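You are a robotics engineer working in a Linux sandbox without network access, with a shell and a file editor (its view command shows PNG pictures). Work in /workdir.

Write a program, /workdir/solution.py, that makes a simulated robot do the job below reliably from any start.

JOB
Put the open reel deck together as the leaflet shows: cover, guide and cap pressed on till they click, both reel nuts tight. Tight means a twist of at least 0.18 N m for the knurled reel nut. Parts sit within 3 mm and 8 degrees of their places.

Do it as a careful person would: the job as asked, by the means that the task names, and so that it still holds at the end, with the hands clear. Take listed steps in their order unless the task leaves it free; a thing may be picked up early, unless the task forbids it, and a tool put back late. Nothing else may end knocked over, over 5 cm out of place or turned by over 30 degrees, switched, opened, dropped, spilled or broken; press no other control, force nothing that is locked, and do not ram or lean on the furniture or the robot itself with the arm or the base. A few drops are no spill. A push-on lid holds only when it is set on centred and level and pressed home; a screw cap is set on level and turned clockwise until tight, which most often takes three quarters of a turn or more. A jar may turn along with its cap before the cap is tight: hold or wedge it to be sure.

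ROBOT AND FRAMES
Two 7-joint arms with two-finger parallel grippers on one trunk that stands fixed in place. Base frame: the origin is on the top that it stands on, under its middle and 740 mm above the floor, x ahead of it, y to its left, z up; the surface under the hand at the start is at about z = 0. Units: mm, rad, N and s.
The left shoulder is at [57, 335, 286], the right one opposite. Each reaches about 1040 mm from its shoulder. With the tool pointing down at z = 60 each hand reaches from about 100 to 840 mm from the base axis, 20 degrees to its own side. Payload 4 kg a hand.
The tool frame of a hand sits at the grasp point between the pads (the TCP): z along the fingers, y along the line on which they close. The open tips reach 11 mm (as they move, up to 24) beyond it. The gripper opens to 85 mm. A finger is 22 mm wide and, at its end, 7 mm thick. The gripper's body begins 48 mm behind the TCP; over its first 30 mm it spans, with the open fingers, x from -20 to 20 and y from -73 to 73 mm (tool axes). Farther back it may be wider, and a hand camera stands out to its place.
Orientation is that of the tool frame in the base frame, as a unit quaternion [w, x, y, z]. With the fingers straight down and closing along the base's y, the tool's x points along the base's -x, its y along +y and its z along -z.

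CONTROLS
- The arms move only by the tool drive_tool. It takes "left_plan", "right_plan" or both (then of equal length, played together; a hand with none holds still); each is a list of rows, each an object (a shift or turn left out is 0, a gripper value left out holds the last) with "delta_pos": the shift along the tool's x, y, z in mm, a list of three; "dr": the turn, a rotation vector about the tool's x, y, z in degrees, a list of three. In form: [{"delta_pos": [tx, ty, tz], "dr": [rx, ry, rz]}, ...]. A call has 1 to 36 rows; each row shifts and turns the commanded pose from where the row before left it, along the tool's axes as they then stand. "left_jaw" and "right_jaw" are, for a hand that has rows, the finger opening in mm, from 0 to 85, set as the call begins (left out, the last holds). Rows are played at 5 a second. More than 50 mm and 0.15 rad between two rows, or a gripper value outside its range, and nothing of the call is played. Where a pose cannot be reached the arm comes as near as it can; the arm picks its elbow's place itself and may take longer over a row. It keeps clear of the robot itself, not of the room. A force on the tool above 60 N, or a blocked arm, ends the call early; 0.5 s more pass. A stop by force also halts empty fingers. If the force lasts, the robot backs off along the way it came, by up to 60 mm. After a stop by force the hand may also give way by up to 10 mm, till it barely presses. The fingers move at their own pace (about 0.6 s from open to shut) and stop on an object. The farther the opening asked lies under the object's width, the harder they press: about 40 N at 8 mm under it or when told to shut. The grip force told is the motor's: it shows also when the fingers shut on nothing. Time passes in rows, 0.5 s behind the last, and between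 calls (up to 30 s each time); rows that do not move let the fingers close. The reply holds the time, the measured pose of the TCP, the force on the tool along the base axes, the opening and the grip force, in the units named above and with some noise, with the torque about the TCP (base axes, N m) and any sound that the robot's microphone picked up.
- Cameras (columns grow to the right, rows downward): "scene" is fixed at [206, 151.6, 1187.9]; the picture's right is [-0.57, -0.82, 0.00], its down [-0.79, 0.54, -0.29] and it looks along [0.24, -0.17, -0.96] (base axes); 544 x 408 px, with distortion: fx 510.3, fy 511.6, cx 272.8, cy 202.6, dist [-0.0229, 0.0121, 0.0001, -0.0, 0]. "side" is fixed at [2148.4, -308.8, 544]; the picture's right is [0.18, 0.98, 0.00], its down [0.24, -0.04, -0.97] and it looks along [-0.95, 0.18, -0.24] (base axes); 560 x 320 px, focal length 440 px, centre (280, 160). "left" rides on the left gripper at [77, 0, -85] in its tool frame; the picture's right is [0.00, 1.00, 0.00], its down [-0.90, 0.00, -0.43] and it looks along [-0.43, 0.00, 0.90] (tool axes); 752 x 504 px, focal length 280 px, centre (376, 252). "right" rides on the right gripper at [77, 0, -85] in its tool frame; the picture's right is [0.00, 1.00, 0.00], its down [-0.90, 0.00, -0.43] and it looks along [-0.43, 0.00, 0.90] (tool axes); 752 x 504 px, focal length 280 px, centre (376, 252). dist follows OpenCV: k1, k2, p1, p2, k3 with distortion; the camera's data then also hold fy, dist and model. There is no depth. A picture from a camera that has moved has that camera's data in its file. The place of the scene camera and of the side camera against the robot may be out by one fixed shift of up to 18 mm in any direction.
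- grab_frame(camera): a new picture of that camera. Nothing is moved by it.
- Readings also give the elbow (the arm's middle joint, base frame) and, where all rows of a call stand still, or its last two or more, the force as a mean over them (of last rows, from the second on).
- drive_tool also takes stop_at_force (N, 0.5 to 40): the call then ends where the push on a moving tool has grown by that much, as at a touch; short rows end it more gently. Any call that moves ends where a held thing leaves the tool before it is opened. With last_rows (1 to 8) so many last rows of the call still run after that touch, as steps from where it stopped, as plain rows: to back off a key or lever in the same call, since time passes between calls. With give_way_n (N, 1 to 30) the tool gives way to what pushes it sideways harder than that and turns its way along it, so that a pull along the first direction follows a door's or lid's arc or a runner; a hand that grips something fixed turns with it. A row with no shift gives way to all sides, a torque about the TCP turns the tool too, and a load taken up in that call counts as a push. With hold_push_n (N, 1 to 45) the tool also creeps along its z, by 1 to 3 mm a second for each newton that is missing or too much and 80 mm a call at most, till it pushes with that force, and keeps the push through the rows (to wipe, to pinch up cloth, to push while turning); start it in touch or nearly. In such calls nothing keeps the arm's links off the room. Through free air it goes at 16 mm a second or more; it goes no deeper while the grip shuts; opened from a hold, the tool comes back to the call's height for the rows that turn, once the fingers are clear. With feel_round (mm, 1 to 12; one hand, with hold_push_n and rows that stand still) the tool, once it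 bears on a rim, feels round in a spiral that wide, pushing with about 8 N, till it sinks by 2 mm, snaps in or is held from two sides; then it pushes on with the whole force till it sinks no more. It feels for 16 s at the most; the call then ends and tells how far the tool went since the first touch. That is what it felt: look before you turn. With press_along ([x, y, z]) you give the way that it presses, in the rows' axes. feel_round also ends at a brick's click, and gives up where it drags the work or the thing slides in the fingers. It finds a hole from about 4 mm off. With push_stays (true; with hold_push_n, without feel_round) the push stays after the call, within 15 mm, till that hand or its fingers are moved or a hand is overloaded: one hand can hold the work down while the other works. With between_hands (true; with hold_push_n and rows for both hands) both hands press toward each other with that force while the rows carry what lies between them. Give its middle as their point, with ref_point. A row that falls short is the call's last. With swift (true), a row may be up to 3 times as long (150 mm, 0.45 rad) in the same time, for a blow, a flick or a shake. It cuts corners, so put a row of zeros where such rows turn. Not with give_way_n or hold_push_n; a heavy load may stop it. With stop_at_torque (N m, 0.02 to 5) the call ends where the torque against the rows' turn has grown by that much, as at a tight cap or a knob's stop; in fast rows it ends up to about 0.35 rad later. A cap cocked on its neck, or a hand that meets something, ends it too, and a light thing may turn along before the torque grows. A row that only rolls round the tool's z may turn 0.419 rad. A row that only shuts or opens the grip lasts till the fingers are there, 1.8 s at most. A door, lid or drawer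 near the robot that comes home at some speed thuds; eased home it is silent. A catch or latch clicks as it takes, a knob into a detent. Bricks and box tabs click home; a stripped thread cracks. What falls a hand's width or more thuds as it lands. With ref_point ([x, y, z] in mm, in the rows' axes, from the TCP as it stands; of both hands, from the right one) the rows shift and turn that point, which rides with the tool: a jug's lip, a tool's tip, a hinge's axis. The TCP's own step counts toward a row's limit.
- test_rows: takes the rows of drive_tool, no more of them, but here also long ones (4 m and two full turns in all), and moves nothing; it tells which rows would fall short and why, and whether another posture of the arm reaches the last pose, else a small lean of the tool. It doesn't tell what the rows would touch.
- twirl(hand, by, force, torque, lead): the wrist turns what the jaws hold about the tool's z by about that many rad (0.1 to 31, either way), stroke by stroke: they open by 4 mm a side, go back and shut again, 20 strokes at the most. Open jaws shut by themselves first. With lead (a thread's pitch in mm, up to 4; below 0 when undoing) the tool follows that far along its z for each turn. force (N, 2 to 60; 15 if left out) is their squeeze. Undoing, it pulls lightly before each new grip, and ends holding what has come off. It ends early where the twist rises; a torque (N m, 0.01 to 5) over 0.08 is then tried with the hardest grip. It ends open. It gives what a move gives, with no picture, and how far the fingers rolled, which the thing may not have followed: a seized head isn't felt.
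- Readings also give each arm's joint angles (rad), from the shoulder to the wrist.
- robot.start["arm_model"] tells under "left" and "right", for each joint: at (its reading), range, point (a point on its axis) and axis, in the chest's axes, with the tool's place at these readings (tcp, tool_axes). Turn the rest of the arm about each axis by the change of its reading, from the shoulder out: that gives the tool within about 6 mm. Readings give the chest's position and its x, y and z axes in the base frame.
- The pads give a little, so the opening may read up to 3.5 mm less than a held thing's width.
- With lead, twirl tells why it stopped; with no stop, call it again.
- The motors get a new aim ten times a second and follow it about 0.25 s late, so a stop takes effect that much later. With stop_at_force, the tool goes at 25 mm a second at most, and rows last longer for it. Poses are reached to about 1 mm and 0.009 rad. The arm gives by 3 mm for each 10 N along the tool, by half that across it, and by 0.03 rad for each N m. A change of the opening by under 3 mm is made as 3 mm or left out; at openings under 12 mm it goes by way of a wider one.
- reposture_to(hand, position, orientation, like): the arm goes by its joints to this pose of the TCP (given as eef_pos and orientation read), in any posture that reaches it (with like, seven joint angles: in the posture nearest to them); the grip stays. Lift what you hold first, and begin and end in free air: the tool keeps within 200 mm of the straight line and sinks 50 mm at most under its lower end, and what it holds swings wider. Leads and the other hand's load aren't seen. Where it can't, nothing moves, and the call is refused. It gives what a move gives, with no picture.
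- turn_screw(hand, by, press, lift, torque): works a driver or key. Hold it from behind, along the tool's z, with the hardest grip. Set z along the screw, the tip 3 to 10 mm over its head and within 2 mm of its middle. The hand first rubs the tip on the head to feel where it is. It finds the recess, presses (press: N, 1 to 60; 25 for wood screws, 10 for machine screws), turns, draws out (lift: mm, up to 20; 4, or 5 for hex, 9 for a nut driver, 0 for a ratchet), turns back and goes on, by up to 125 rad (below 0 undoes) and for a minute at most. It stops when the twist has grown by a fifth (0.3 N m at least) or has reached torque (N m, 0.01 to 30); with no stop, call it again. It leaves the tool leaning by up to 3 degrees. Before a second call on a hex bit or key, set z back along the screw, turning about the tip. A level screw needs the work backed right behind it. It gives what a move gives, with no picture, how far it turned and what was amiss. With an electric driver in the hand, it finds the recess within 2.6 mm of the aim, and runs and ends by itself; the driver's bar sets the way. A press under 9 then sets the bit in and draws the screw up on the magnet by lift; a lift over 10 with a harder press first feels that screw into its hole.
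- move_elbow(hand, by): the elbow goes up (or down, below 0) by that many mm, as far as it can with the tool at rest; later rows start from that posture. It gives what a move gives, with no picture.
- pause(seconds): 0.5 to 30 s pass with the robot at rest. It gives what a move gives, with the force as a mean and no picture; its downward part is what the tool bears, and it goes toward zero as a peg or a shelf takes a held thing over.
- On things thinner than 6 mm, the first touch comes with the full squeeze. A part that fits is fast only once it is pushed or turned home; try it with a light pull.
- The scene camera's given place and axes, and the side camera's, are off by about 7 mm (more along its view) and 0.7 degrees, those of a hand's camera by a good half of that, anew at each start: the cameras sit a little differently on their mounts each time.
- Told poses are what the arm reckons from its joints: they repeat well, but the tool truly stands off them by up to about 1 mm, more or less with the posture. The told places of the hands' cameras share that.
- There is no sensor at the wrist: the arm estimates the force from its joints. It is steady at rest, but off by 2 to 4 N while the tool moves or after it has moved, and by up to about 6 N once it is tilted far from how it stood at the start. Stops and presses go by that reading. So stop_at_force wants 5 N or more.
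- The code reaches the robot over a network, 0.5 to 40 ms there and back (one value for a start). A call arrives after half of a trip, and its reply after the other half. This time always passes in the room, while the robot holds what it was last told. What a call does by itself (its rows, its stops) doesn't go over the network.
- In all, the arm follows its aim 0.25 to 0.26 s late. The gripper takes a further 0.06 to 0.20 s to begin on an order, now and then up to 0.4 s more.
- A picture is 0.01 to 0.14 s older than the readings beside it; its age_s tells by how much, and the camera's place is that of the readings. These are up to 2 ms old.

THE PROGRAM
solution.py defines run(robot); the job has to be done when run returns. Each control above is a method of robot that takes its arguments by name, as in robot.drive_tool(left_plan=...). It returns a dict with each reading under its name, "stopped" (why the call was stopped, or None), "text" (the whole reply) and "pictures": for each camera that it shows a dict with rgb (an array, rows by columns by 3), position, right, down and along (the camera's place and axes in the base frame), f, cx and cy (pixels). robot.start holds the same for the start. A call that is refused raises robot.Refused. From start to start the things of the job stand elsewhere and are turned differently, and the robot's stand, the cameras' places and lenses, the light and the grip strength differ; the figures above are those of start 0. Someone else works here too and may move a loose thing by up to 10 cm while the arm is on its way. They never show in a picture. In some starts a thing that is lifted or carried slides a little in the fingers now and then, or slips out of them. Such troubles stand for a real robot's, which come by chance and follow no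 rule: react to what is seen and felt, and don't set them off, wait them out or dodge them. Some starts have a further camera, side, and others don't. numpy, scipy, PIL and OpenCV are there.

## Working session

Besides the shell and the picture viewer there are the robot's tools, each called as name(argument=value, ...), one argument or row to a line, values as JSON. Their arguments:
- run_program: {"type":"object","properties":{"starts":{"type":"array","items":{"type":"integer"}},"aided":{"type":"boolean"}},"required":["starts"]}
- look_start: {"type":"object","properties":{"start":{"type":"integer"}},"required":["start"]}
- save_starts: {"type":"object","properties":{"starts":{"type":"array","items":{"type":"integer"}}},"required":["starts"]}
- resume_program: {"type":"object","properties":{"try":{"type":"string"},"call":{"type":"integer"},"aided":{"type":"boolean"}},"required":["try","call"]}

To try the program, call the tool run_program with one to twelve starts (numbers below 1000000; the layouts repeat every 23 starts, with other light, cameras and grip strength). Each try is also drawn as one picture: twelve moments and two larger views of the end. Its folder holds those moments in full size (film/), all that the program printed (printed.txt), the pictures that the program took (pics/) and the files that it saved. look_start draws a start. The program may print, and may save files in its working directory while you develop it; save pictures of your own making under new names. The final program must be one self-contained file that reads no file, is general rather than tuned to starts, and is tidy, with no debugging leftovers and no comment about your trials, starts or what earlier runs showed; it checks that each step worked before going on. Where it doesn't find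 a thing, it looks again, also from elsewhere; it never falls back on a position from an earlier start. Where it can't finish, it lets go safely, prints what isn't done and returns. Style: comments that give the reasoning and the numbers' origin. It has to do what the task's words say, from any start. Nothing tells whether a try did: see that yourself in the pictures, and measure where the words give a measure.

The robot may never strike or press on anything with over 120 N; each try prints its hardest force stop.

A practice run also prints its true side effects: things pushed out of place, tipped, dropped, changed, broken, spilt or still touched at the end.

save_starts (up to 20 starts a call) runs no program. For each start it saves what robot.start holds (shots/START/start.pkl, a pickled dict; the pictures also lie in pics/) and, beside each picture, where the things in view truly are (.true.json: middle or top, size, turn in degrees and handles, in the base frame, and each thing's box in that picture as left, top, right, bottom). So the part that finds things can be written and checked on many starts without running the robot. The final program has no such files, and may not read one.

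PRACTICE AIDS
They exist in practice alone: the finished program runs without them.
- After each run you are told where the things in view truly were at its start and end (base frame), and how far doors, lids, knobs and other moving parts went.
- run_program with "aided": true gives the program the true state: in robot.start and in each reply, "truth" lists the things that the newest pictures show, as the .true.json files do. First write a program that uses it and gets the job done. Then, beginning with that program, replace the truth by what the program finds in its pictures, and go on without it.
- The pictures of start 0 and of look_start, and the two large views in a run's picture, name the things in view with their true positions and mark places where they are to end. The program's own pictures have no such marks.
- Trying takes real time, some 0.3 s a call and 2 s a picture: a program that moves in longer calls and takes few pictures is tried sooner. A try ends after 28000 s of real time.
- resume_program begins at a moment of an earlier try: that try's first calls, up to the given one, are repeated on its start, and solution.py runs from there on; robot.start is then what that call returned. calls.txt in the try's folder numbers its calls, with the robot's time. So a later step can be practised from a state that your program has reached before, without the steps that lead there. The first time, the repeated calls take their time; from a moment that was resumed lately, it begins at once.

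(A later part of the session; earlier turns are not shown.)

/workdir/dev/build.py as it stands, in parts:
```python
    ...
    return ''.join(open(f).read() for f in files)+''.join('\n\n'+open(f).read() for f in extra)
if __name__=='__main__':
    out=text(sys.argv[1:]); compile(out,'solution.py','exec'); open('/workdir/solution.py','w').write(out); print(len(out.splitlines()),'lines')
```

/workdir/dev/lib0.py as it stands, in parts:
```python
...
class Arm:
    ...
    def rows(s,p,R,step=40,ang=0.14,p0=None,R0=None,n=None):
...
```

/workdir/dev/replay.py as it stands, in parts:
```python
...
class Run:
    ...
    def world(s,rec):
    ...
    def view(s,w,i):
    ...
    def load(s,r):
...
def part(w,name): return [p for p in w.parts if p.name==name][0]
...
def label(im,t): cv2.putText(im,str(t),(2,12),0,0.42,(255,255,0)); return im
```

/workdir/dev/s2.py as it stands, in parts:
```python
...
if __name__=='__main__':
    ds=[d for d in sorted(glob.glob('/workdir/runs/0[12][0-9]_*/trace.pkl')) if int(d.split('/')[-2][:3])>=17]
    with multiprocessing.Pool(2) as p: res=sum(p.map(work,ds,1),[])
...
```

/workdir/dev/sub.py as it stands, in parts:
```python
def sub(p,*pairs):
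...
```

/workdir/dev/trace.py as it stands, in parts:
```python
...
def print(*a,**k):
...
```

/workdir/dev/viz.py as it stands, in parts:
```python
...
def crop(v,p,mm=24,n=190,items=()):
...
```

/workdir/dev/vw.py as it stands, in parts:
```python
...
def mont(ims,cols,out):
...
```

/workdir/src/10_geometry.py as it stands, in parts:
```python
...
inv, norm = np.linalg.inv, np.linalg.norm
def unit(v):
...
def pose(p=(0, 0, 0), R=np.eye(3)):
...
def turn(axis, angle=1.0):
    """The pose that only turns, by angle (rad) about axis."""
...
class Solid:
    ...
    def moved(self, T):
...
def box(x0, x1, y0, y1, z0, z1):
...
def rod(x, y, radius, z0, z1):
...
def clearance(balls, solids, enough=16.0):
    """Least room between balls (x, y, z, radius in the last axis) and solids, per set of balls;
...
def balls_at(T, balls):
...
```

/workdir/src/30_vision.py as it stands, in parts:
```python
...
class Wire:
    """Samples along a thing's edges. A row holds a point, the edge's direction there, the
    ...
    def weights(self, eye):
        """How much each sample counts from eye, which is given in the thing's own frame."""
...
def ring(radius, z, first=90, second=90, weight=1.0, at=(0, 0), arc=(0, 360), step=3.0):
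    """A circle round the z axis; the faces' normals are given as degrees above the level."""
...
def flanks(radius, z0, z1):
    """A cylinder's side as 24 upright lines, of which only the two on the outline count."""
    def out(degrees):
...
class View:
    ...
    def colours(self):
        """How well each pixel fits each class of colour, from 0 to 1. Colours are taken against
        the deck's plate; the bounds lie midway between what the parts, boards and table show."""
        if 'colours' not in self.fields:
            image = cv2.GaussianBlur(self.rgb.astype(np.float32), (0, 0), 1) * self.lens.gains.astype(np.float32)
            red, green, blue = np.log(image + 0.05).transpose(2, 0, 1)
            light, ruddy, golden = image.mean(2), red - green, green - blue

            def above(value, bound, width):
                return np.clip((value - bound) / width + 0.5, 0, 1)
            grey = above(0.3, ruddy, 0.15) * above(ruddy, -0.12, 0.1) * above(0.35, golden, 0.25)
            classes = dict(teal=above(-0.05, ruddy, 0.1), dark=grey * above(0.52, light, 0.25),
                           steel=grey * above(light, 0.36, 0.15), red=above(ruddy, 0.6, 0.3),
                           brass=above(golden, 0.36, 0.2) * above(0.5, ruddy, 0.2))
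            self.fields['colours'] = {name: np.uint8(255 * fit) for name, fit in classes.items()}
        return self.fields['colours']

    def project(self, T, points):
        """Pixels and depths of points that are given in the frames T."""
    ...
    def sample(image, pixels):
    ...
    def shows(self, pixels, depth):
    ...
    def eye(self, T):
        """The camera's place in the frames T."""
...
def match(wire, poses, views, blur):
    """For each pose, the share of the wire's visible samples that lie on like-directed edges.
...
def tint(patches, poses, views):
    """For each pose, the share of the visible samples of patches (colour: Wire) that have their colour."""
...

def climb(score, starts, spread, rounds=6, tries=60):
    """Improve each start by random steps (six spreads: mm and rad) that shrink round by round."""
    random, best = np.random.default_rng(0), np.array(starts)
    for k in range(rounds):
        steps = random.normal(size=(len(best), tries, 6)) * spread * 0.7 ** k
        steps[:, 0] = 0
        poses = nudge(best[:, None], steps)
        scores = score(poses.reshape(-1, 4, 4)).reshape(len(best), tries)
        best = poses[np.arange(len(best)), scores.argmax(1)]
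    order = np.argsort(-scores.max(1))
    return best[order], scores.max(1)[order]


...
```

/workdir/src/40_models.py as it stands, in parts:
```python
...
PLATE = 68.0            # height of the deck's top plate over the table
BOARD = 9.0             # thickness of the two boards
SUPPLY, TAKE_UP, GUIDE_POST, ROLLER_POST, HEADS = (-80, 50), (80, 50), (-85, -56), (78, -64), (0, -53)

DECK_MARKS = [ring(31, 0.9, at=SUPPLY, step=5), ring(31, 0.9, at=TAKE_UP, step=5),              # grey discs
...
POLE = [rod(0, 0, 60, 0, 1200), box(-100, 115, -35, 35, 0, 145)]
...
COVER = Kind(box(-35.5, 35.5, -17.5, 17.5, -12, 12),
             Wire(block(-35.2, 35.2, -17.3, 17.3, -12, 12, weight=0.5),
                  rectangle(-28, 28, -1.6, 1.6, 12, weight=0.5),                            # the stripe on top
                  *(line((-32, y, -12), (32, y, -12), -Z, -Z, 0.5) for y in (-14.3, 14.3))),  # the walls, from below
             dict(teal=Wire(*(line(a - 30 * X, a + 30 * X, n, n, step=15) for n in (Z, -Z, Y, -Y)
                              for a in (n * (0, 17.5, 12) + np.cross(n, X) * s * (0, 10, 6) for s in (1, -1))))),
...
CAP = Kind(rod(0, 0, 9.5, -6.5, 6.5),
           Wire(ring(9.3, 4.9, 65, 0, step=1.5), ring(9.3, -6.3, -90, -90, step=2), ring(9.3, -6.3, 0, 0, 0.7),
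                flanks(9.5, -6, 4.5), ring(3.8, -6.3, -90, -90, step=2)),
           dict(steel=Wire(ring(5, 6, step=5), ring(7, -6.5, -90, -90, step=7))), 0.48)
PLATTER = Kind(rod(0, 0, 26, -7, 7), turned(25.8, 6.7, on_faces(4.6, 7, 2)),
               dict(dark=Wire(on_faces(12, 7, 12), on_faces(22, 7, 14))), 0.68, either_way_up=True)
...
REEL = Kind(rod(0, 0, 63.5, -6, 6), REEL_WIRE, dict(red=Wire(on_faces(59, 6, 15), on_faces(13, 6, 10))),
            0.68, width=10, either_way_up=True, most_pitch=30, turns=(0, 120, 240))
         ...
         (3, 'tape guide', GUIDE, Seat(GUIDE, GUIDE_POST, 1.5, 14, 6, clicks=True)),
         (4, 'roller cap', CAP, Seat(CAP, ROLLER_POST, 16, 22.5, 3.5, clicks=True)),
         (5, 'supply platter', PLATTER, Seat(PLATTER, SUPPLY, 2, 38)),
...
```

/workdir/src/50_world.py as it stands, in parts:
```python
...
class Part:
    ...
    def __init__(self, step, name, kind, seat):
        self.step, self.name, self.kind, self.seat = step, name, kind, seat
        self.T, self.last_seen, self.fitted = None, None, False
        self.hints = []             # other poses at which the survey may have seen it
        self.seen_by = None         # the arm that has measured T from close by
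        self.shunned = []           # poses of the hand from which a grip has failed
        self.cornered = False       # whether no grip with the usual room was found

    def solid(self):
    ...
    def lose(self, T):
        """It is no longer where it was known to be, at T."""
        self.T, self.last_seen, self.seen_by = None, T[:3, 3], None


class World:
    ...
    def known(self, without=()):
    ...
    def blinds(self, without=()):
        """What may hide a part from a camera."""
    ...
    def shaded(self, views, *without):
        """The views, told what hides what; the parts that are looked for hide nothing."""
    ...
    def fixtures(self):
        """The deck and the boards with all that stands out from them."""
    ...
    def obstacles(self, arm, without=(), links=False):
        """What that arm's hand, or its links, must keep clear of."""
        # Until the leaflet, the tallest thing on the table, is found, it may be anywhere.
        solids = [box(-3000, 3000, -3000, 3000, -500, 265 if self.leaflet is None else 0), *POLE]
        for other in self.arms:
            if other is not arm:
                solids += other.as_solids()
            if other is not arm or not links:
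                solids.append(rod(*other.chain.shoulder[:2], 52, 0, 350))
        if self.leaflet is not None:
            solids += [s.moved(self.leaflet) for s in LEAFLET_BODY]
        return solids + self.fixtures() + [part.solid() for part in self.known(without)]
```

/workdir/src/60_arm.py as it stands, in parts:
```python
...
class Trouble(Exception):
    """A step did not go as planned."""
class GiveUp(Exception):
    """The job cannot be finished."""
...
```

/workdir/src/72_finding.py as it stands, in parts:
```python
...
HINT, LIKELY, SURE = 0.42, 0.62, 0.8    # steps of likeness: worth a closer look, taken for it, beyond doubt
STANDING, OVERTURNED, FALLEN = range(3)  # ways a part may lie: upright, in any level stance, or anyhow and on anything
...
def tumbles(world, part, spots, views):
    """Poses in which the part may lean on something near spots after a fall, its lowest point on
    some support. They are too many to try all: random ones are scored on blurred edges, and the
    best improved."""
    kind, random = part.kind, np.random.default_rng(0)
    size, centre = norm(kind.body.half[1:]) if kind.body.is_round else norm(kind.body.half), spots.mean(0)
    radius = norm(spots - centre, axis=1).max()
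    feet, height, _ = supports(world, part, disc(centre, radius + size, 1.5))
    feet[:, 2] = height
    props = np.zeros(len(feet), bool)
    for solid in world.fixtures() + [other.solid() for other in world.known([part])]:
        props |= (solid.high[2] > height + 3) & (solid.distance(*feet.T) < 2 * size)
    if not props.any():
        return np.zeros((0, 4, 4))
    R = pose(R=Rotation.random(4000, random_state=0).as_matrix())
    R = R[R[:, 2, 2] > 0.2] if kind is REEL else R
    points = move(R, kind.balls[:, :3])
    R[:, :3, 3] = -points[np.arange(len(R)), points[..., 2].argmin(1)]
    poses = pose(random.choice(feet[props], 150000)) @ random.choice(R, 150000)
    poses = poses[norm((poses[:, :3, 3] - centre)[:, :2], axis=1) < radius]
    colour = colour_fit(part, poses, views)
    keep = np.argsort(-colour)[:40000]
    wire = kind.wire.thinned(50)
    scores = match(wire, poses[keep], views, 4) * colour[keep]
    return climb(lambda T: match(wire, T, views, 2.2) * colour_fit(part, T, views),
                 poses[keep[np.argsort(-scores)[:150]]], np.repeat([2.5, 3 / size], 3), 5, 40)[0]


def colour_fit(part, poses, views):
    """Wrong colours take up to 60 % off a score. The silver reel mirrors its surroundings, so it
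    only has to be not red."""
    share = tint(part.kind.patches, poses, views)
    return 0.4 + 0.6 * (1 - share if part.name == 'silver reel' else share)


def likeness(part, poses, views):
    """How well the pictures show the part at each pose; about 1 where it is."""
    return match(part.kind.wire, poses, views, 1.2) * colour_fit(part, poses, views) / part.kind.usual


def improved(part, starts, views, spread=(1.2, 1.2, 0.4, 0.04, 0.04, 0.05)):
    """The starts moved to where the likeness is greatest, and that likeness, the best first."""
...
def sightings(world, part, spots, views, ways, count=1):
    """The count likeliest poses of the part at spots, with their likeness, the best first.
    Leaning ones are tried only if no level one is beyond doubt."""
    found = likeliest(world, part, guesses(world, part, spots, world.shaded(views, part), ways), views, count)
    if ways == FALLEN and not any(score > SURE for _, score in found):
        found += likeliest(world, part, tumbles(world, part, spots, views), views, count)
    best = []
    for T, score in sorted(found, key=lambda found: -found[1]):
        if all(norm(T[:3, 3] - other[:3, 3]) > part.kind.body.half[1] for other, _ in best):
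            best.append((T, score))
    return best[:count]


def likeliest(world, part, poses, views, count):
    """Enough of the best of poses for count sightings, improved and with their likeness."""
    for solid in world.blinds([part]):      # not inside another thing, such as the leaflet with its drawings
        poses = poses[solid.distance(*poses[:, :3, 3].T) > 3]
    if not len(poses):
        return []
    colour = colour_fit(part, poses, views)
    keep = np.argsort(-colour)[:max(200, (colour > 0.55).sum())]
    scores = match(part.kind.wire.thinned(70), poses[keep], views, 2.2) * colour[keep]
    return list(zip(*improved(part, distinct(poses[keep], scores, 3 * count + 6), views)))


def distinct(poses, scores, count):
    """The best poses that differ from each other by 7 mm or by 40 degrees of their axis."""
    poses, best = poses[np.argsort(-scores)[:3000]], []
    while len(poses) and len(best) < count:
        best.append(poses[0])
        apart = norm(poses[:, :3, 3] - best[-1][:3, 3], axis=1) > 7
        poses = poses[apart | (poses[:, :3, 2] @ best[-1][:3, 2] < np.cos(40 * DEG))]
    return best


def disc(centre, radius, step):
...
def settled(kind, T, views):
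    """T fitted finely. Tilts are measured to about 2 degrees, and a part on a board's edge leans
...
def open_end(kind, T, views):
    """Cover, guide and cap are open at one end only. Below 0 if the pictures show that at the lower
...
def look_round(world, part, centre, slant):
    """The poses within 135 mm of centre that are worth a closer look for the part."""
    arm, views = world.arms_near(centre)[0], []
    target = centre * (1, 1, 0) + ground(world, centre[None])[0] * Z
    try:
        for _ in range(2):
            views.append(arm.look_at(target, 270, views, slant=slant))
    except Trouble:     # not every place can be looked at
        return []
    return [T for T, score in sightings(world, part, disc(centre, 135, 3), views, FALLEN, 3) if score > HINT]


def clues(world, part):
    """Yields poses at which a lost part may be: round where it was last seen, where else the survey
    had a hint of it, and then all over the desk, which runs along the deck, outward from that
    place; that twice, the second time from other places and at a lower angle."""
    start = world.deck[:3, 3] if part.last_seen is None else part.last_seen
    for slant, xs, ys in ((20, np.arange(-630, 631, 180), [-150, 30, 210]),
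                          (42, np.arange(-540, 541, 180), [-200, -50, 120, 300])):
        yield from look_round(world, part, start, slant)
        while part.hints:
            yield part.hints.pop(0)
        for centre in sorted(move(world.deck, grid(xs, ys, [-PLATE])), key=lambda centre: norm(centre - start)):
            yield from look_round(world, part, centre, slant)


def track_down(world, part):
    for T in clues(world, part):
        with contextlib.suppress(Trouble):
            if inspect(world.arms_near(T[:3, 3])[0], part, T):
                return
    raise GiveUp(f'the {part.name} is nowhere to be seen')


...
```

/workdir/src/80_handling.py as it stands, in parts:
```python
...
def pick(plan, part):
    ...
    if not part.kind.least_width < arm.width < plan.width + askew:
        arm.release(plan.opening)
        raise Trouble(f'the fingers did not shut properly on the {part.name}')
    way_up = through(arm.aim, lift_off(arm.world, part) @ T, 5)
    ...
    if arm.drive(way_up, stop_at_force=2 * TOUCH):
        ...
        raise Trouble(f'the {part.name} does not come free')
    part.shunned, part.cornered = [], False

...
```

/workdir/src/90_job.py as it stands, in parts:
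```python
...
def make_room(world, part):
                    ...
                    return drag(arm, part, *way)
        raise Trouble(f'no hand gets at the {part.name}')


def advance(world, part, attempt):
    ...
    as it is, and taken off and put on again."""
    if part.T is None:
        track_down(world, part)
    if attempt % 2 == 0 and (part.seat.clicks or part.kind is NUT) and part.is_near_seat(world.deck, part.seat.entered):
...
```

View /workdir/v/a.png

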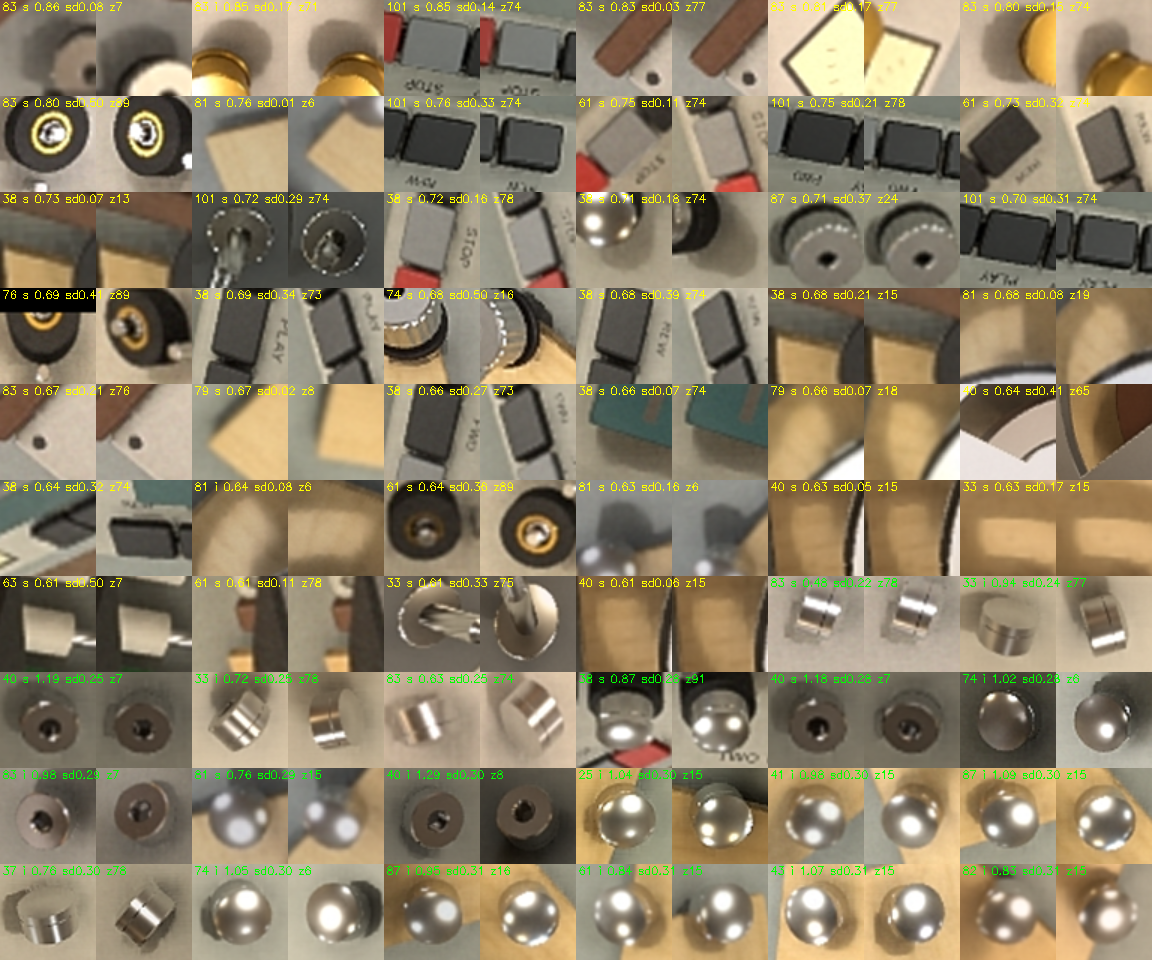

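```bash
cd /workdir; cat > dev/s5.py <<'EOF'
exec(open('/workdir/dev/replay.py').read())
F=pickle.load(open('/tmp/capfeat.pkl','rb'))
ims=[]
for c in F:
    if c['d']<7 and c['truth']['tilt']>40 and c['truth']['tilt']<140:
        R=Run(c['run']); w=R.world(R.rec[c['rec']]); views=[R.view(w,i) for i in c['idx']]
        print(c['run'],c['rec'],c['fn'],round(c['score'],2),round(c['d'],1),c['truth']['tilt'],c['truth']['centre'],len(views))
        for v in views[:3]:
            ims.append(label(crop(v,c['T'][:3,3],16,190),c['run'][9:]+c['fn'][0])); ims.append(crop(v,c['T'][:3,3],16,190,[(CAP.wire,c['T'],(0,255,0))]))
mont(ims[:36],6,'/workdir/v/a.png')
EOF
python3 dev/s5.py
```

```text
018_start33 45 inspect 0.72 1.6 85 [421.0, 72.0, 77.0] 4
018_start33 52 inspect 0.94 1.0 88 [421.0, 72.0, 77.0] 2
018_start37 57 inspect 0.8 1.3 85 [423.0, 73.0, 77.0] 4
018_start37 64 inspect 0.82 2.2 85 [421.0, 72.0, 77.0] 4
018_start37 70 inspect 0.76 1.6 85 [421.0, 74.0, 77.0] 4
029_start83 48 sightings 0.48 6.0 88 [422.0, 74.0, 77.0] 2
029_start83 52 sightings 0.63 2.7 88 [422.0, 74.0, 77.0] 2
```

View /workdir/v/a.png

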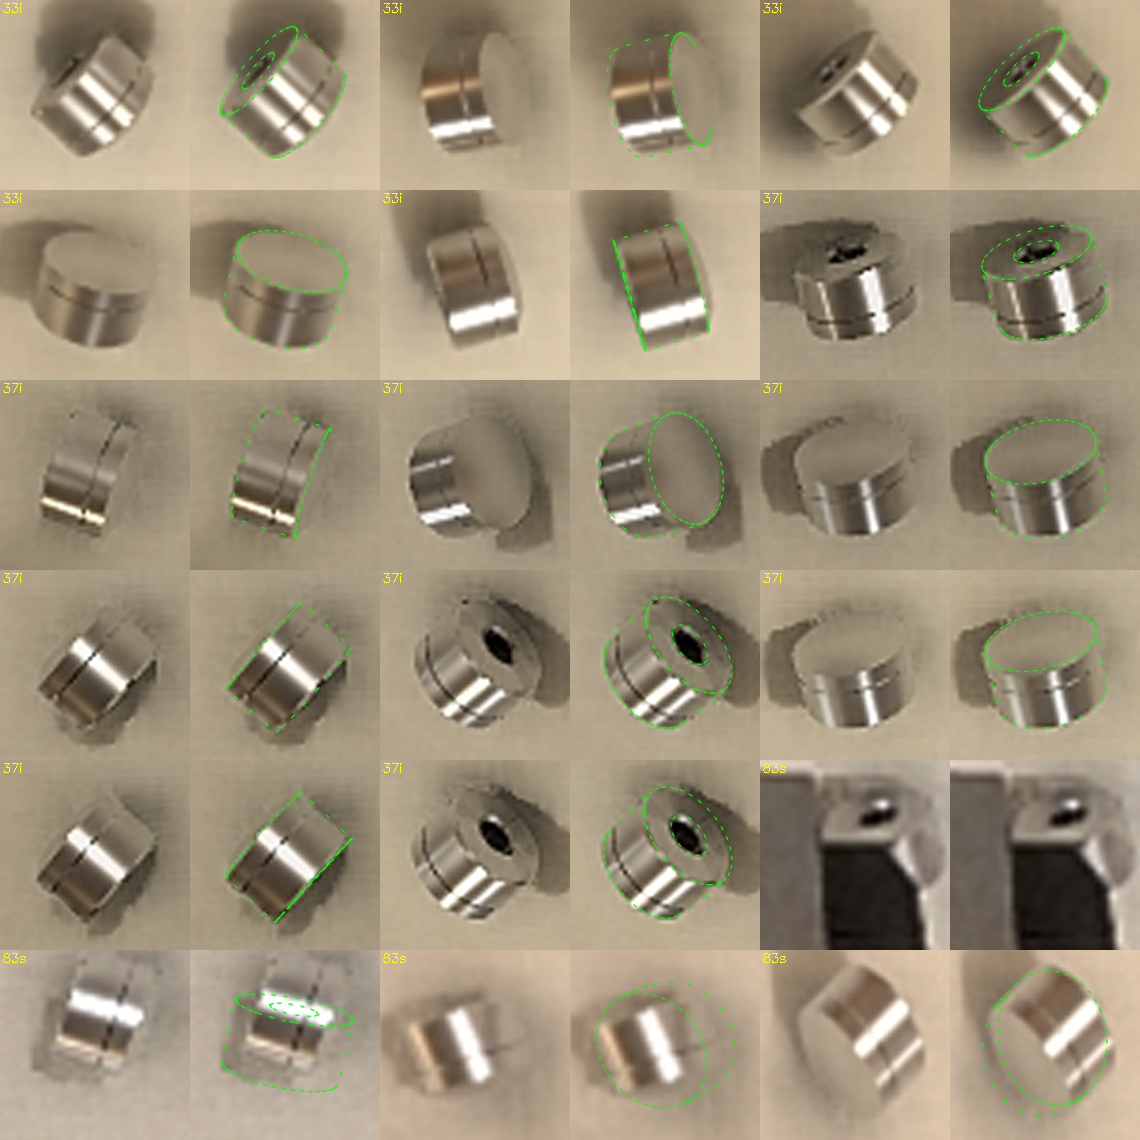

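```bash
cd /workdir; cat > dev/s6.py <<'EOF'
exec(open('/workdir/dev/replay.py').read())
F=pickle.load(open('/tmp/capfeat.pkl','rb'))
zs=np.arange(-3,4.1,0.5)
print(zs)
for c in F:
    if c['d']<7 and 40<c['truth']['tilt']<140 and c['fn']=='inspect':
        R=Run(c['run']); w=R.world(R.rec[c['rec']]); views=[R.view(w,i) for i in c['idx']]
        T=settled(CAP,c['T'],views)
        if open_end(CAP,T,views)>0: T=T@turn(X,np.pi)
        prof=[]
        for z in zs:
            W=Wire(ring(9.4,z,0,0,step=1)); s=n=0
            for v in views:
                px,d=v.project(T,W.points); ok=(unit(v.eye(T)-W.points)*W.rows[:,6:9]).sum(1)>0.4
                s+=np.log(v.sample(v.rgb,px).mean(1)[ok]).sum(); n+=ok.sum()
            prof.append(s/n)
        print(np.array(prof)-np.mean(prof))
EOF
python3 dev/s6.py; cat src/10_geometry.py | sed -n 60,165p
```

```text
[-3.  -2.5 -2.  -1.5 -1.  -0.5  0.   0.5  1.   1.5  2.   2.5  3.   3.5  4. ]
[ 0.    0.01  0.01  0.01  0.    0.01  0.01 -0.03 -0.06 -0.02  0.    0.01  0.01  0.01  0.03]
[-0.01  0.    0.01  0.01  0.01  0.02  0.02 -0.   -0.09 -0.09  0.01  0.03  0.02  0.01  0.05]
[ 0.02  0.02  0.02  0.03  0.03  0.04  0.03 -0.03 -0.16 -0.1   0.02  0.03  0.02  0.01  0.02]
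[ 0.03  0.03  0.03  0.02  0.03  0.03  0.03 -0.09 -0.12 -0.03  0.01  0.   -0.02 -0.02  0.07]
[ 0.01  0.01  0.01  0.01  0.01  0.01  0.02  0.02 -0.03 -0.13 -0.03  0.04  0.03  0.02  0.  ]


def gap(A, B):
    """Distance (mm) and angle (rad) between two poses."""
    return norm(A[:3, 3] - B[:3, 3]), norm(rotvec(inv(A) @ B))


def straight(A, B, step, angle=0.12):
    """Poses on the straight way from A (left out) to B, at most step mm and angle rad apart."""
    distance, twist = gap(A, B)
    n = int(np.ceil(max(distance / step, twist / angle, 1)))
    share = np.arange(1, n + 1)[:, None] / n
    return list(nudge(A, share * np.r_[B[:3, 3] - A[:3, 3], rotvec(B @ inv(A))]))


def grid(*ranges):
    return np.stack(np.meshgrid(*ranges, indexing='ij'), -1).reshape(-1, len(ranges))


def cheapest(cost):
    """The indices of the finite costs, the least first."""
    return np.argsort(cost)[:np.isfinite(cost).sum()]


class Solid:
    """A box, or a cylinder about its z axis: for clearances and for what hides what."""

    def __init__(self, T, half, is_round=False):
        self.T, self.half, self.is_round = T, np.asarray(half, float), is_round
        extent = np.abs(T[:3, :3]) @ self.half
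        self.low, self.high, self.inward = T[:3, 3] - extent, T[:3, 3] + extent, inv(T)[:3].tolist()

    def moved(self, T):
        return Solid(T @ self.T, self.half, self.is_round)

    def distance(self, x, y, z):
        """Signed distance of points from the surface."""
        local = [a * x + b * y + c * z + d for a, b, c, d in self.inward]
        half = self.half.tolist()
        if self.is_round:
            over = [np.sqrt(local[0] ** 2 + local[1] ** 2) - half[0], np.abs(local[2]) - half[2]]
        else:
            over = [np.abs(c) - h for c, h in zip(local, half)]
        return np.sqrt(sum(np.maximum(d, 0) ** 2 for d in over)) + np.minimum(functools.reduce(np.maximum, over), 0)

    def entry(self, origin, rays):
        """The multiple of each ray at which it enters the solid; inf where it misses."""
        o, d = (origin - self.T[:3, 3]) @ self.T[:3, :3], rays @ self.T[:3, :3] + 1e-9
        a, b = (-self.half - o) / d, (self.half - o) / d
        near, far = np.minimum(a, b).max(-1), np.maximum(a, b).min(-1)
        if self.is_round:
            flat = d[..., 0] ** 2 + d[..., 1] ** 2
            middle = -(d[..., :2] @ o[:2]) / flat
            square = middle ** 2 - (o[:2] @ o[:2] - self.half[0] ** 2) / flat
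            chord = np.sqrt(np.maximum(square, 0))
            near, far = np.maximum(near, middle - chord), np.minimum(far, middle + chord)
        return np.where((near < far) & (far > 0), near, np.inf)

    def skin(self, step):
        """Points on the surface, about step apart."""
        ticks = [np.linspace(-h, h, int(np.ceil(2 * h / step)) + 1) for h in self.half]
        points = grid(*ticks)
        points = points[np.isclose(np.abs(points), self.half).any(1)]
        if self.is_round:
            flat = points[:, :2]
            flat *= (np.abs(flat).max(1) / (norm(flat, axis=1) + 1e-9))[:, None]
        return move(self.T, points)


def box(x0, x1, y0, y1, z0, z1):
    low, high = np.array([x0, y0, z0], float), np.array([x1, y1, z1], float)
    return Solid(pose((low + high) / 2), np.abs(high - low) / 2)


def rod(x, y, radius, z0, z1):
    return Solid(pose((x, y, (z0 + z1) / 2)), (radius, radius, abs(z1 - z0) / 2), True)


def link(y0, z0, y1, z1, half_x, half_thickness):
    """A bar across x that runs from one point of the y-z plane to another."""
    a, b = np.array([0, y0, z0], float), np.array([0, y1, z1], float)
    return Solid(frame((a + b) / 2, b - a, X), (half_x, half_thickness, norm(b - a) / 2))


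def clearance(balls, solids, enough=16.0):
    """Least room between balls (x, y, z, radius in the last axis) and solids, per set of balls;
    room beyond enough isn't measured."""
    sets = balls.reshape(-1, *balls.shape[-2:])
    x, y, z, radii = np.ascontiguousarray(np.moveaxis(sets, -1, 0), np.float32)
    low = np.stack([(c - radii).min(1) for c in (x, y, z)], 1) - enough
    high = np.stack([(c + radii).max(1) for c in (x, y, z)], 1) + enough
    room = np.full(len(sets), float(enough))
    for solid in solids:
        near = np.flatnonzero(((solid.high > low) & (solid.low < high)).all(1))
        if len(near):
            room[near] = np.minimum(room[near], (solid.distance(x[near], y[near], z[near]) - radii[near]).min(1))
    return room.reshape(balls.shape[:-2])


def balls_at(T, balls):
    points = move(T, balls[:, :3])
    return np.concatenate([points, np.broadcast_to(balls[:, 3:], points.shape[:-1] + (1,))], -1)


def as_balls(points, radius=0.0):
    return np.column_stack([points, np.full(len(points), radius)])
```

```bash
cd /workdir; cp -r src /tmp/src_029; cat > /tmp/e.py <<'EOF'
exec(open('dev/sub.py').read())
sub('30_vision.py',
("""                           brass=above(golden, 0.36, 0.2) * above(0.5, ruddy, 0.2))
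""","""                           brass=above(golden, 0.36, 0.2) * above(0.5, ruddy, 0.2),
                           bright=above(np.log(light + 0.05), -1, 4))
"""),
("""def climb(score,""",'''def mottle(patch, poses, views):
    """For each pose, the standard deviation of the log brightness over the visible samples of patch."""
    squares, seen = np.zeros((2, len(poses)))
    for view, i in itertools.product(views, range(0, len(poses), 2000)):
        pixels, depth = view.project(poses[i:i + 2000], patch.points)
        weight = patch.weights(view.eye(poses[i:i + 2000])) * view.shows(pixels, depth)
        bright = view.sample(view.colours()['bright'], pixels) * np.float32(4 / 255)
        mean = (weight * bright).sum(1) / (weight.sum(1) + 1e-6)
        squares[i:i + 2000] += (weight * (bright - mean[:, None]) ** 2).sum(1)
        seen[i:i + 2000] += weight.sum(1)
    return np.sqrt(squares / (seen + 1))


def climb(score,'''))
sub('40_models.py',
("""                flanks(9.5, -6, 4.5), ring(3.8, -6.3, -90, -90, step=2)),
           dict(steel=Wire(ring(5, 6, step=5), ring(7, -6.5, -90, -90, step=7))), 0.48)
""","""                flanks(9.5, -6, 4.5), ring(3.8, -6.3, -90, -90, step=2), ring(9.4, 1.1, 0, 0, 0.7)),
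           dict(steel=Wire(ring(4, 6, step=5), ring(7, 5.7, step=7), ring(7, -6.5, -90, -90, step=7))), 0.48)
CAP_SKIN = Wire(*(ring(radius, z, slope, slope, step=3.5) for radius, z, slope in (
    (2, 6.3, 90), (4.5, 6.1, 85), (7, 5.7, 75), (9.4, 2.5, 0), (9.4, -3, 0), (2, -6.5, -90), (6, -6.5, -90))))
"""))
sub('50_world.py',
("""        self.seen_by = None  ""","""        self.mirages = []           # solids round places where something else has been taken for it
        self.seen_by = None  """),
('''        self.T, self.last_seen, self.seen_by = None, T[:3, 3], None
''','''        self.T, self.last_seen, self.seen_by, self.shunned = None, T[:3, 3], None, []

    def disbelieve(self):
        """It can't be taken where it seems to be; perhaps that is only a shadow or a reflection."""
        self.mirages.append(rod(*self.T[:2, 3], 10, 0, 200))
        self.lose(self.T)
'''))
sub('72_finding.py',
('''    return climb(lambda T: match(wire, T, views, 2.2) * colour_fit(part, T, views),
''','''    return climb(lambda T: match(wire, T, views, 2.2) * colour_fit(part, T, views) * room_fit(world, part, T),
'''),
('''    only has to be not red."""
    share = tint(part.kind.patches, poses, views)
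''','''    only has to be not red. The chrome cap has no colour of its own either; what tells it from a
    shadow or a corner are its glints, which give it a mottle of 0.2 or more."""
    share = tint(part.kind.patches, poses, views)
    if part.kind is CAP:
        share *= np.clip(mottle(CAP_SKIN, poses, views) / 0.12 - 0.7, 0, 1)
'''),
('''def likeness(part,''','''def room_fit(world, part, poses):
    """A small part can't lie inside another thing: past the 2 mm that poses may be off, each
    millimetre takes 15 % off its score. Posts go through holes, though, and reels have windows."""
    if part.kind in (COVER, REEL):
        return np.ones(len(poses))
    solids = [solid for solid in world.fixtures() if solid.half[1] > 5] + [TABLE]
    solids += [other.solid() for other in world.known([part]) if other.kind is not REEL]
    return np.clip(1.3 + 0.15 * clearance(balls_at(poses, part.kind.balls), solids, 0), 0.3, 1)


def likeness(part,'''),
('''    Leaning ones are tried only if no level one is beyond doubt."""''','''    Leaning ones are tried only if no level one is beyond doubt; being freer, they fit anything
    better by about 8 %, which is taken off."""'''),
('''        found += likeliest(world, part, tumbles(world, part, spots, views), views, count)
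''','''        leaning = likeliest(world, part, tumbles(world, part, spots, views), views, count)
        found += [(T, 0.92 * score) for T, score in leaning]
'''),
('''    for solid in world.blinds([part]):      # not inside another thing, such as the leaflet with its drawings
''','''    for solid in world.blinds([part]) + part.mirages:   # not in another thing, such as the leaflet with its drawings
'''),
('''    return list(zip(*improved(part, distinct(poses[keep], scores, 3 * count + 6), views)))
''','''    best = keep[np.argsort(-scores)[:3000]]
    scores = np.sort(scores)[::-1][:3000] * room_fit(world, part, poses[best])
    poses, scores = improved(part, distinct(poses[best], scores, 3 * count + 6), views)
    return list(zip(poses, scores * room_fit(world, part, poses)))
'''),
("poses[np.argsort(-scores)[:3000]], []","poses[np.argsort(-scores)], []"),
('''            yield from look_round(world, part, centre, slant)

''','''            yield from look_round(world, part, centre, slant)
        part.mirages = []

'''))
sub('40_models.py',
("""BOARD = 9.0             # thickness of the two boards
""","""BOARD = 9.0             # thickness of the two boards
TABLE = box(-3000, 3000, -3000, 3000, -500, 0)
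"""))
sub('50_world.py',
("[box(-3000, 3000, -3000, 3000, -500, 265 if self.leaflet is None else 0), *POLE]","[TABLE.moved(pose(265 * Z)) if self.leaflet is None else TABLE, *POLE]"))
sub('90_job.py',
("""        raise Trouble(f'no hand gets at the {part.name}')
""","""        part.disbelieve()
        raise Trouble(f'no hand gets at the {part.name}')
"""),
("""    if part.T is None:
        track_down""","""    if len(part.shunned) > 3:
        part.disbelieve()
    if part.T is None:
        track_down"""))
EOF
python3 /tmp/e.py; cat dev/sub.py; cat dev/build.py
cat > dev/s7.py <<'EOF'
# re-score all recorded cap cases with the present source
exec(open('/workdir/dev/replay.py').read())
import multiprocessing,os
def work(d):
    R=Run(d.split('/')[-2]); out=[]
    for i,r in enumerate(R.rec):
        try:
            if r['fn']=='inspect' and r['args'][1]=='roller cap':
                w,args,views=R.load(r); cap=args[1]; t=time.process_time(); found=sightings(w,cap,disc(args[2][:3,3],14,2),views,FALLEN); idx=list(range(*r['views']))
            elif r['fn']=='sightings' and r['args'][0]=='roller cap' and r['views'][1]>26:
                w,args,views=R.load(r); cap=args[0]; t=time.process_time(); found=sightings(w,cap,disc(args[1],135,3),views,FALLEN,6); idx=list(range(*r['views']))
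            else: continue
        except Exception as e: print(d,i,repr(e)); continue
        t=time.process_time()-t
        tr=[t for v in views for t in v.truth or [] if t['name']=='roller cap']
        for T,s in found: out.append(dict(run=R.dir.split('/')[-1],rec=i,fn=r['fn'],idx=idx,T=T,score=s,cpu=t,truth=tr[-1] if tr else None,mottle=mottle(CAP_SKIN,T[None],views)[0],room=room_fit(w,cap,T[None])[0],tint=tint(CAP.patches,T[None],views)[0],match=match(CAP.wire,T[None],views,1.2)[0]))
    return out
if __name__=='__main__':
    ds=[d for d in sorted(glob.glob('/workdir/runs/0[12][0-9]_*/trace.pkl')) if int(d.split('/')[-2][:3])>=17]
    with multiprocessing.Pool(2) as p: res=sum(p.map(work,ds,1),[])
    pickle.dump(res,open('/tmp/capcases2.pkl','wb')); print(len(res))
EOF
nproc; time OMP_NUM_THREADS=1 python3 dev/s7.py
```

```text
def sub(p,*pairs):
    s=open('/workdir/src/'+p).read()
    for a,b in pairs:
        assert s.count(a)==1,(p,a); s=s.replace(a,b)
    open('/workdir/src/'+p,'w').write(s)
"""concatenate src modules (+ optional dev extras) into solution.py"""
import glob,sys
def text(extra=(),skip=()):
    files=[f for f in sorted(glob.glob('/workdir/src/*.py')) if not any(k in f for k in skip)]
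    return ''.join(open(f).read() for f in files)+''.join('\n\n'+open(f).read() for f in extra)
if __name__=='__main__':
    out=text(sys.argv[1:]); compile(out,'solution.py','exec'); open('/workdir/solution.py','w').write(out); print(len(out.splitlines()),'lines')
2
354
real	3m9.220s
user	5m52.693s
sys	0m3.346s
```

```bash
cd /workdir; cat > dev/s8.py <<'EOF'
exec(open('/workdir/dev/replay.py').read())
F=pickle.load(open('/tmp/capcases2.pkl','rb'))
for c in F: c['d']=norm(np.array(c['truth']['centre'])-c['T'][:3,3]) if c['truth'] else 999
for fn in ('inspect','sightings'):
    for nm,sel in (('true',lambda c:c['d']<7),('false',lambda c:c['d']>14)):
        cs=[c for c in F if c['fn']==fn and sel(c)]
        a=np.array([[c[k] for k in ('score','mottle','room','tint','match','cpu')] for c in cs])
        print(fn,nm,len(cs)); 
        if len(cs): print(np.percentile(a,[0,5,25,50,75,95,100],axis=0).T)
tl=lambda T:round(np.degrees(np.arccos(np.clip(T[2,2],-1,1))))
print('tilt errors',[(c['run'][9:],c['fn'][0],tl(c['T']),c['truth']['tilt'],round(c['score'],2)) for c in F if c['d']<7 and min(abs(tl(c['T'])-c['truth']['tilt']),abs(180-tl(c['T'])-c['truth']['tilt']))>11])
fs=sorted([c for c in F if c['d']>14],key=lambda c:-c['score'])[:24]
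ts=sorted([c for c in F if c['d']<7],key=lambda c:c['score'])[:12]
ims=[]
for c in fs+ts:
    R=Run(c['run']); w=R.world(R.rec[c['rec']]); views=[R.view(w,i) for i in c['idx'][:2]]
    im=np.hstack([crop(x,c['T'][:3,3],18,96) for x in (views*2)[:2]]).copy()
    cv2.putText(im,f"{c['run'][9:]} {c['fn'][0]} {c['score']:.2f} m{c['mottle']:.2f} z{c['T'][2,3]:.0f}",(2,10),0,0.36,(255,255,0) if c['d']>14 else (0,255,0)); ims.append(im)
mont(ims,6,'/workdir/v/a.png')
EOF
python3 dev/s8.py
```

```text
inspect true 147
[[0.62 0.75 0.87 0.97 1.03 1.14 1.22]
 [0.18 0.28 0.31 0.34 0.39 0.42 0.48]
 [0.9  1.   1.   1.   1.   1.   1.  ]
 [0.62 0.86 0.94 0.97 0.98 0.98 0.99]
 [0.3  0.37 0.43 0.48 0.52 0.58 0.62]
 [0.62 0.64 0.67 0.69 0.73 2.65 4.87]]
inspect false 27
[[0.06 0.12 0.25 0.29 0.33 0.41 0.42]
 [0.14 0.16 0.2  0.24 0.32 0.42 0.46]
 [0.64 0.76 0.98 1.   1.   1.   1.  ]
 [0.24 0.44 0.83 0.92 0.97 0.99 0.99]
 [0.04 0.09 0.14 0.17 0.2  0.23 0.28]
 [0.63 0.66 1.06 2.9  3.98 5.13 5.26]]
sightings true 19
[[0.55 0.56 0.81 0.87 1.   1.2  1.28]
 [0.2  0.21 0.25 0.28 0.34 0.37 0.43]
 [0.92 0.97 1.   1.   1.   1.   1.  ]
 [0.87 0.9  0.96 0.97 0.98 0.98 0.98]
 [0.27 0.28 0.4  0.44 0.49 0.6  0.65]
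 [2.53 2.53 2.8  3.   3.17 6.24 6.25]]
sightings false 159
[[0.   0.16 0.33 0.4  0.45 0.61 0.81]
 [0.12 0.15 0.2  0.23 0.3  0.44 0.56]
 [0.45 0.66 1.   1.   1.   1.   1.  ]
 [0.42 0.6  0.83 0.92 0.96 0.98 0.98]
 [0.   0.09 0.18 0.21 0.26 0.37 0.46]
 [2.11 2.53 2.83 3.1  5.53 6.25 6.39]]
tilt errors [('81', 's', 23, 0, np.float64(0.75))]
```

View /workdir/v/a.png

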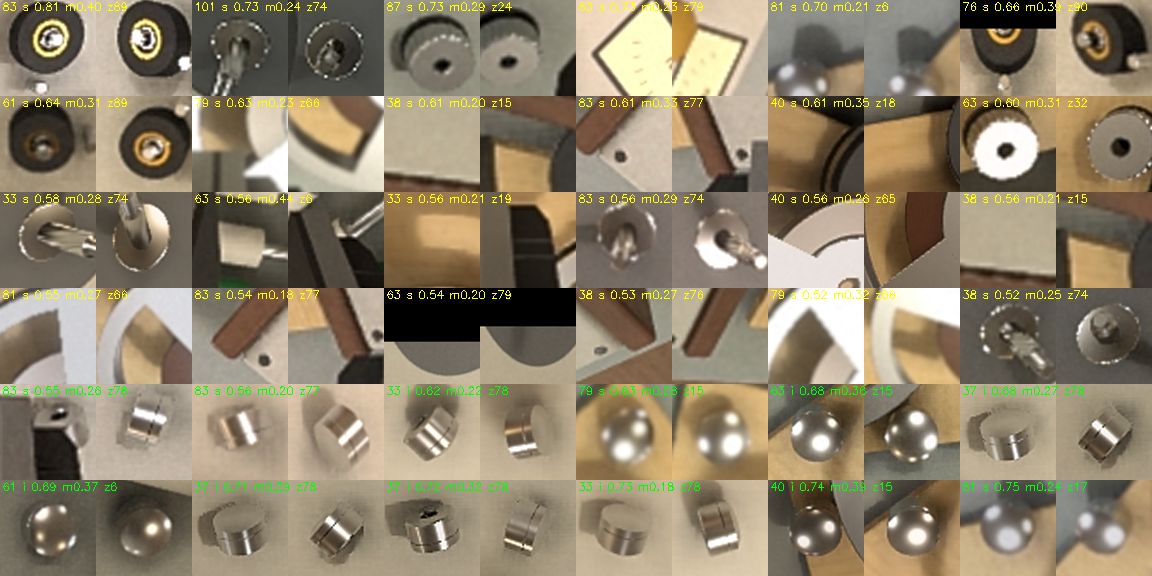

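```bash
cd /workdir; cat > dev/s9.py <<'EOF'
exec(open('/workdir/dev/replay.py').read())
F=pickle.load(open('/tmp/capcases2.pkl','rb'))
for c in F: c['d']=norm(np.array(c['truth']['centre'])-c['T'][:3,3]) if c['truth'] else 999
base=[ring(9.3, 4.9, 65, 0, step=1.5), ring(9.3, -6.3, -90, -90, step=2), ring(9.3, -6.3, 0, 0, 0.7),flanks(9.5, -6, 4.5), ring(3.8, -6.3, -90, -90, step=2)]
V=dict(none=Wire(*base),groove=Wire(*base,ring(9.4,1.1,0,0,0.7)),
  crease=Wire(ring(9.3, 4.9, 65, 0, step=1.5), ring(9.3, -6.3, -90, 0, step=2),flanks(9.5, -6, 4.5), ring(3.8, -6.3, -90, -90, step=2)),
  hole3=Wire(*base[:-1],ring(3.2,-6.3,-90,-90,step=1.2)))
sel=[c for c in F if c['d']<7 and 40<c['truth']['tilt']<140]+[c for c in F if c['d']<7 and c['truth']['tilt']>140][:4]+sorted([c for c in F if c['d']<7 and c['truth']['tilt']<20],key=lambda c:c['score'])[:8]+sorted([c for c in F if c['d']>14],key=lambda c:-c['score'])[:10]
print(list(V))
for c in sel:
    R=Run(c['run']); w=R.world(R.rec[c['rec']]); cap=part(w,'roller cap'); views=w.shaded([R.view(w,i) for i in c['idx']],cap)
    row=[]
    for k,W in V.items():
        CAP.wire=W
        row.append(climb(lambda T:match(W,T,views,1.2),[c['T']],np.array([.7,.7,.3,.03,.03,.05]),5,40)[1][0]/0.48)
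    print(c['run'][9:],c['fn'][0],'T' if c['d']<7 else 'F',c['truth'] and c['truth']['tilt'],np.array(row),round(c['mottle'],2),round(c['tint'],2))
EOF
python3 dev/s9.py
```

```text
['none', 'groove', 'crease', 'hole3']
33 i T 85 [0.78 0.69 0.78 0.77] 0.22 0.97
33 i T 88 [0.96 0.87 0.99 0.96] 0.18 0.97
37 i T 85 [0.83 0.74 0.83 0.85] 0.32 0.98
37 i T 85 [0.81 0.72 0.83 0.83] 0.29 0.98
37 i T 85 [0.79 0.7  0.81 0.82] 0.27 0.98
83 s T 88 [0.61 0.57 0.56 0.61] 0.26 0.96
83 s T 88 [0.59 0.6  0.61 0.62] 0.2 0.96
33 s T 180 [1.4  1.37 1.35 1.4 ] 0.36 0.92
33 i T 180 [1.27 1.21 1.24 1.29] 0.48 0.96
33 i T 180 [1.26 1.19 1.21 1.26] 0.28 0.89
37 i T 180 [0.88 0.83 0.85 0.92] 0.38 0.86
79 s T 0 [0.64 0.64 0.65 0.64] 0.28 0.98
63 i T 0 [0.69 0.7  0.69 0.69] 0.36 0.98
61 i T 0 [0.72 0.71 0.72 0.72] 0.37 0.97
40 i T 0 [0.83 0.77 0.8  0.83] 0.39 0.97
81 s T 0 [0.83 0.85 0.88 0.83] 0.24 0.98
79 i T 0 [0.78 0.76 0.78 0.78] 0.29 0.99
101 i T 0 [0.92 0.93 0.91 0.92] 0.4 0.96
63 i T 0 [0.85 0.79 0.85 0.85] 0.3 0.98
83 s F 88 [1.   1.   0.97 1.  ] 0.4 0.73
101 s F 0 [0.78 0.8  0.76 0.73] 0.24 0.86
87 s F 0 [0.74 0.81 0.68 0.72] 0.29 0.92
83 s F 88 [0.89 0.82 0.85 0.95] 0.23 0.96
81 s F 0 [0.76 0.81 0.76 0.76] 0.21 0.93
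76 s F 19 [0.95 0.93 0.76 0.95] 0.39 0.53
61 s F 0 [1.03 0.97 1.05 1.03] 0.31 0.47
79 s F 0 [0.7  0.68 0.71 0.7 ] 0.23 0.95
38 s F 0 [0.78 0.71 0.73 0.78] 0.2 0.83
83 s F 88 [0.71 0.63 0.6  0.71] 0.33 0.95
```

```bash
cd /workdir; cat > /tmp/e.py <<'EOF'
exec(open('dev/sub.py').read())
sub('40_models.py',(", ring(9.4, 1.1, 0, 0, 0.7)),","),"))
sub('72_finding.py',
("mottle(CAP_SKIN, poses, views) / 0.12 - 0.7","(mottle(CAP_SKIN, poses, views) - 0.08) / 0.1"),
("a mottle of 0.2 or more","a mottle of 0.18 or more"),
("views, FALLEN, 3) if score > HINT]","views, FALLEN, 5) if score > HINT]"),
("""                return
    raise GiveUp(f'the {part.name} is nowhere""","""                return
        part.rule_out(T)
    raise GiveUp(f'the {part.name} is nowhere"""))
sub('50_world.py',
('''    def disbelieve(self):
        """It can't be taken where it seems to be; perhaps that is only a shadow or a reflection."""
        self.mirages.append(rod(*self.T[:2, 3], 10, 0, 200))
        self.lose(self.T)
''','''    def rule_out(self, T):
        """What is at T only looks like it."""
        self.mirages.append(rod(*T[:2, 3], 4, 0, 200))

    def disbelieve(self):
        """It can't be taken where it seems to be; perhaps that is a shadow or a reflection."""
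        self.rule_out(self.T)
        self.lose(self.T)
'''))
EOF
python3 /tmp/e.py; grep -n "mirages" src/*.py
```

```text
src/50_world.py:14:        self.mirages = []           # solids round places where something else has been taken for it
src/50_world.py:38:        self.mirages.append(rod(*T[:2, 3], 4, 0, 200))
src/72_finding.py:155:    for solid in world.blinds([part]) + part.mirages:   # not in another thing, such as the leaflet with its drawings
src/72_finding.py:285:        part.mirages = []
```

```bash
cd /workdir; cat > /tmp/e.py <<'EOF'
exec(open('dev/sub.py').read())
sub('80_handling.py',("    part.shunned, part.cornered = [], False","    part.shunned, part.mirages, part.cornered = [], [], False"))
EOF
python3 /tmp/e.py; cat dev/r3.py; sed -n '/survey missing/,$p' runs/029_start94/log.txt | head -30
```

```text
import re,glob,collections,numpy as np
D=collections.defaultdict(list)
for f in sorted(glob.glob('runs/01[89]*/log.txt')+glob.glob('runs/02*/log.txt')):
    for l in open(f):
        m=re.match(r'  inspect . (.*?) (True|False) \[(.*?)\] n(\d).*true-est \[(.*?)\]',l)
        if m and m[3]:
            e=np.linalg.norm([float(x) for x in m[5].split()]); k=m[1].split()[-1]
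            D[k,e<8].append((float(m[3].split(',')[0]),m[2][0],m[4],f.split('/')[1][4:].replace('start','')))
for k in sorted(D):
    v=sorted(D[k]); s=[x[0] for x in v]
    print(k,len(v),np.percentile(s,[0,10,50,90,100]).round(2), v[:5] if k[1] else v[-3:])
survey missing ['take-up nut'] t95 #20 cpu 80
  inspect l head cover True [1.01] n2 shift 0.3 tilt 0 hole -3.4 true-est [ 0.1  0.8 -0.1] tilt 0 t181 #22
head cover: left seat pitch 15 w 35/51 cost 9
head cover: right upright pitch 45 w 35/51 cost 11
head cover: left seat pitch 15 w 35/51 cost 9
the fingers did not shut properly on the head cover; trying again
  inspect l head cover True [1.14] n2 shift 0.3 tilt 0 hole -3.5 true-est [ 0.6  1.5 -0. ] tilt 0 t223 #25
head cover: left seat pitch 15 w 35/51 cost 9
head cover: right upright pitch 45 w 35/51 cost 11
head cover: left seat pitch 15 w 35/51 cost 9
the fingers did not shut properly on the head cover; trying again
  inspect l head cover True [1.08] n2 shift 0.4 tilt 0 hole -3.4 true-est [ 0.8  1.2 -0.4] tilt 0 t256 #28
head cover: left upright pitch 45 w 35/51 cost 11
head cover: right upright pitch 45 w 35/51 cost 11
head cover: left upright pitch 45 w 35/51 cost 11
  hold w 34.7 d [-0.3 -0.4 -0.2] r [0.1 0.3 0.1] true-est [-0.   0.5 -0.6] tilt 0 t293 #30
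  deck d [ 0.8 -0.3]
  lower upright [-0.1 -0.1  0.6] 
  inspect l head cover True [1.07] n2 shift 0.3 tilt 0 hole -4.8 true-est [ 0.9  0.4 -0.1] tilt 0 t310 #32
head cover: left seat pitch 0 w 35/51 cost 0
  hold w 34.7 d [-0.3  0.  -0.3] r [ 0.  -0.1 -0.1] true-est [ 1.3  1.2 -1. ] tilt 1 t334 #34
  deck d [-0.4  0.1]
  lower seat [ 0.  -0.3  2. ] F [-0.2 -1.2 -0.3] touch
  push 20 [-0.  -0.9  1.6] F [-5.6  2.9 20.4]  
  push 30 [ 0.  -0.4  0.5] F [-8.1  6.3 28.6] SNAP 
  inspect l head cover True [1.13] n2 shift 0.6 tilt 0 hole -4.7 true-est [ 0.8  0.4 -0.5] tilt 0 t358 #36
  inspect l pinch roller True [1.0] n2 shift 0.7 tilt 0  true-est [ 0.7  0.5 -0.5] tilt 0 t367 #38
pinch roller: left seat pitch 0 w 26/42 cost 2
  hold w 26.5 d [ 0.1  0.3 -1. ] r [0.  0.1 0. ] true-est [ 0.5  0.6 -1.1] tilt 3 t392 #40
  deck d [-0.3 -0.3]
```

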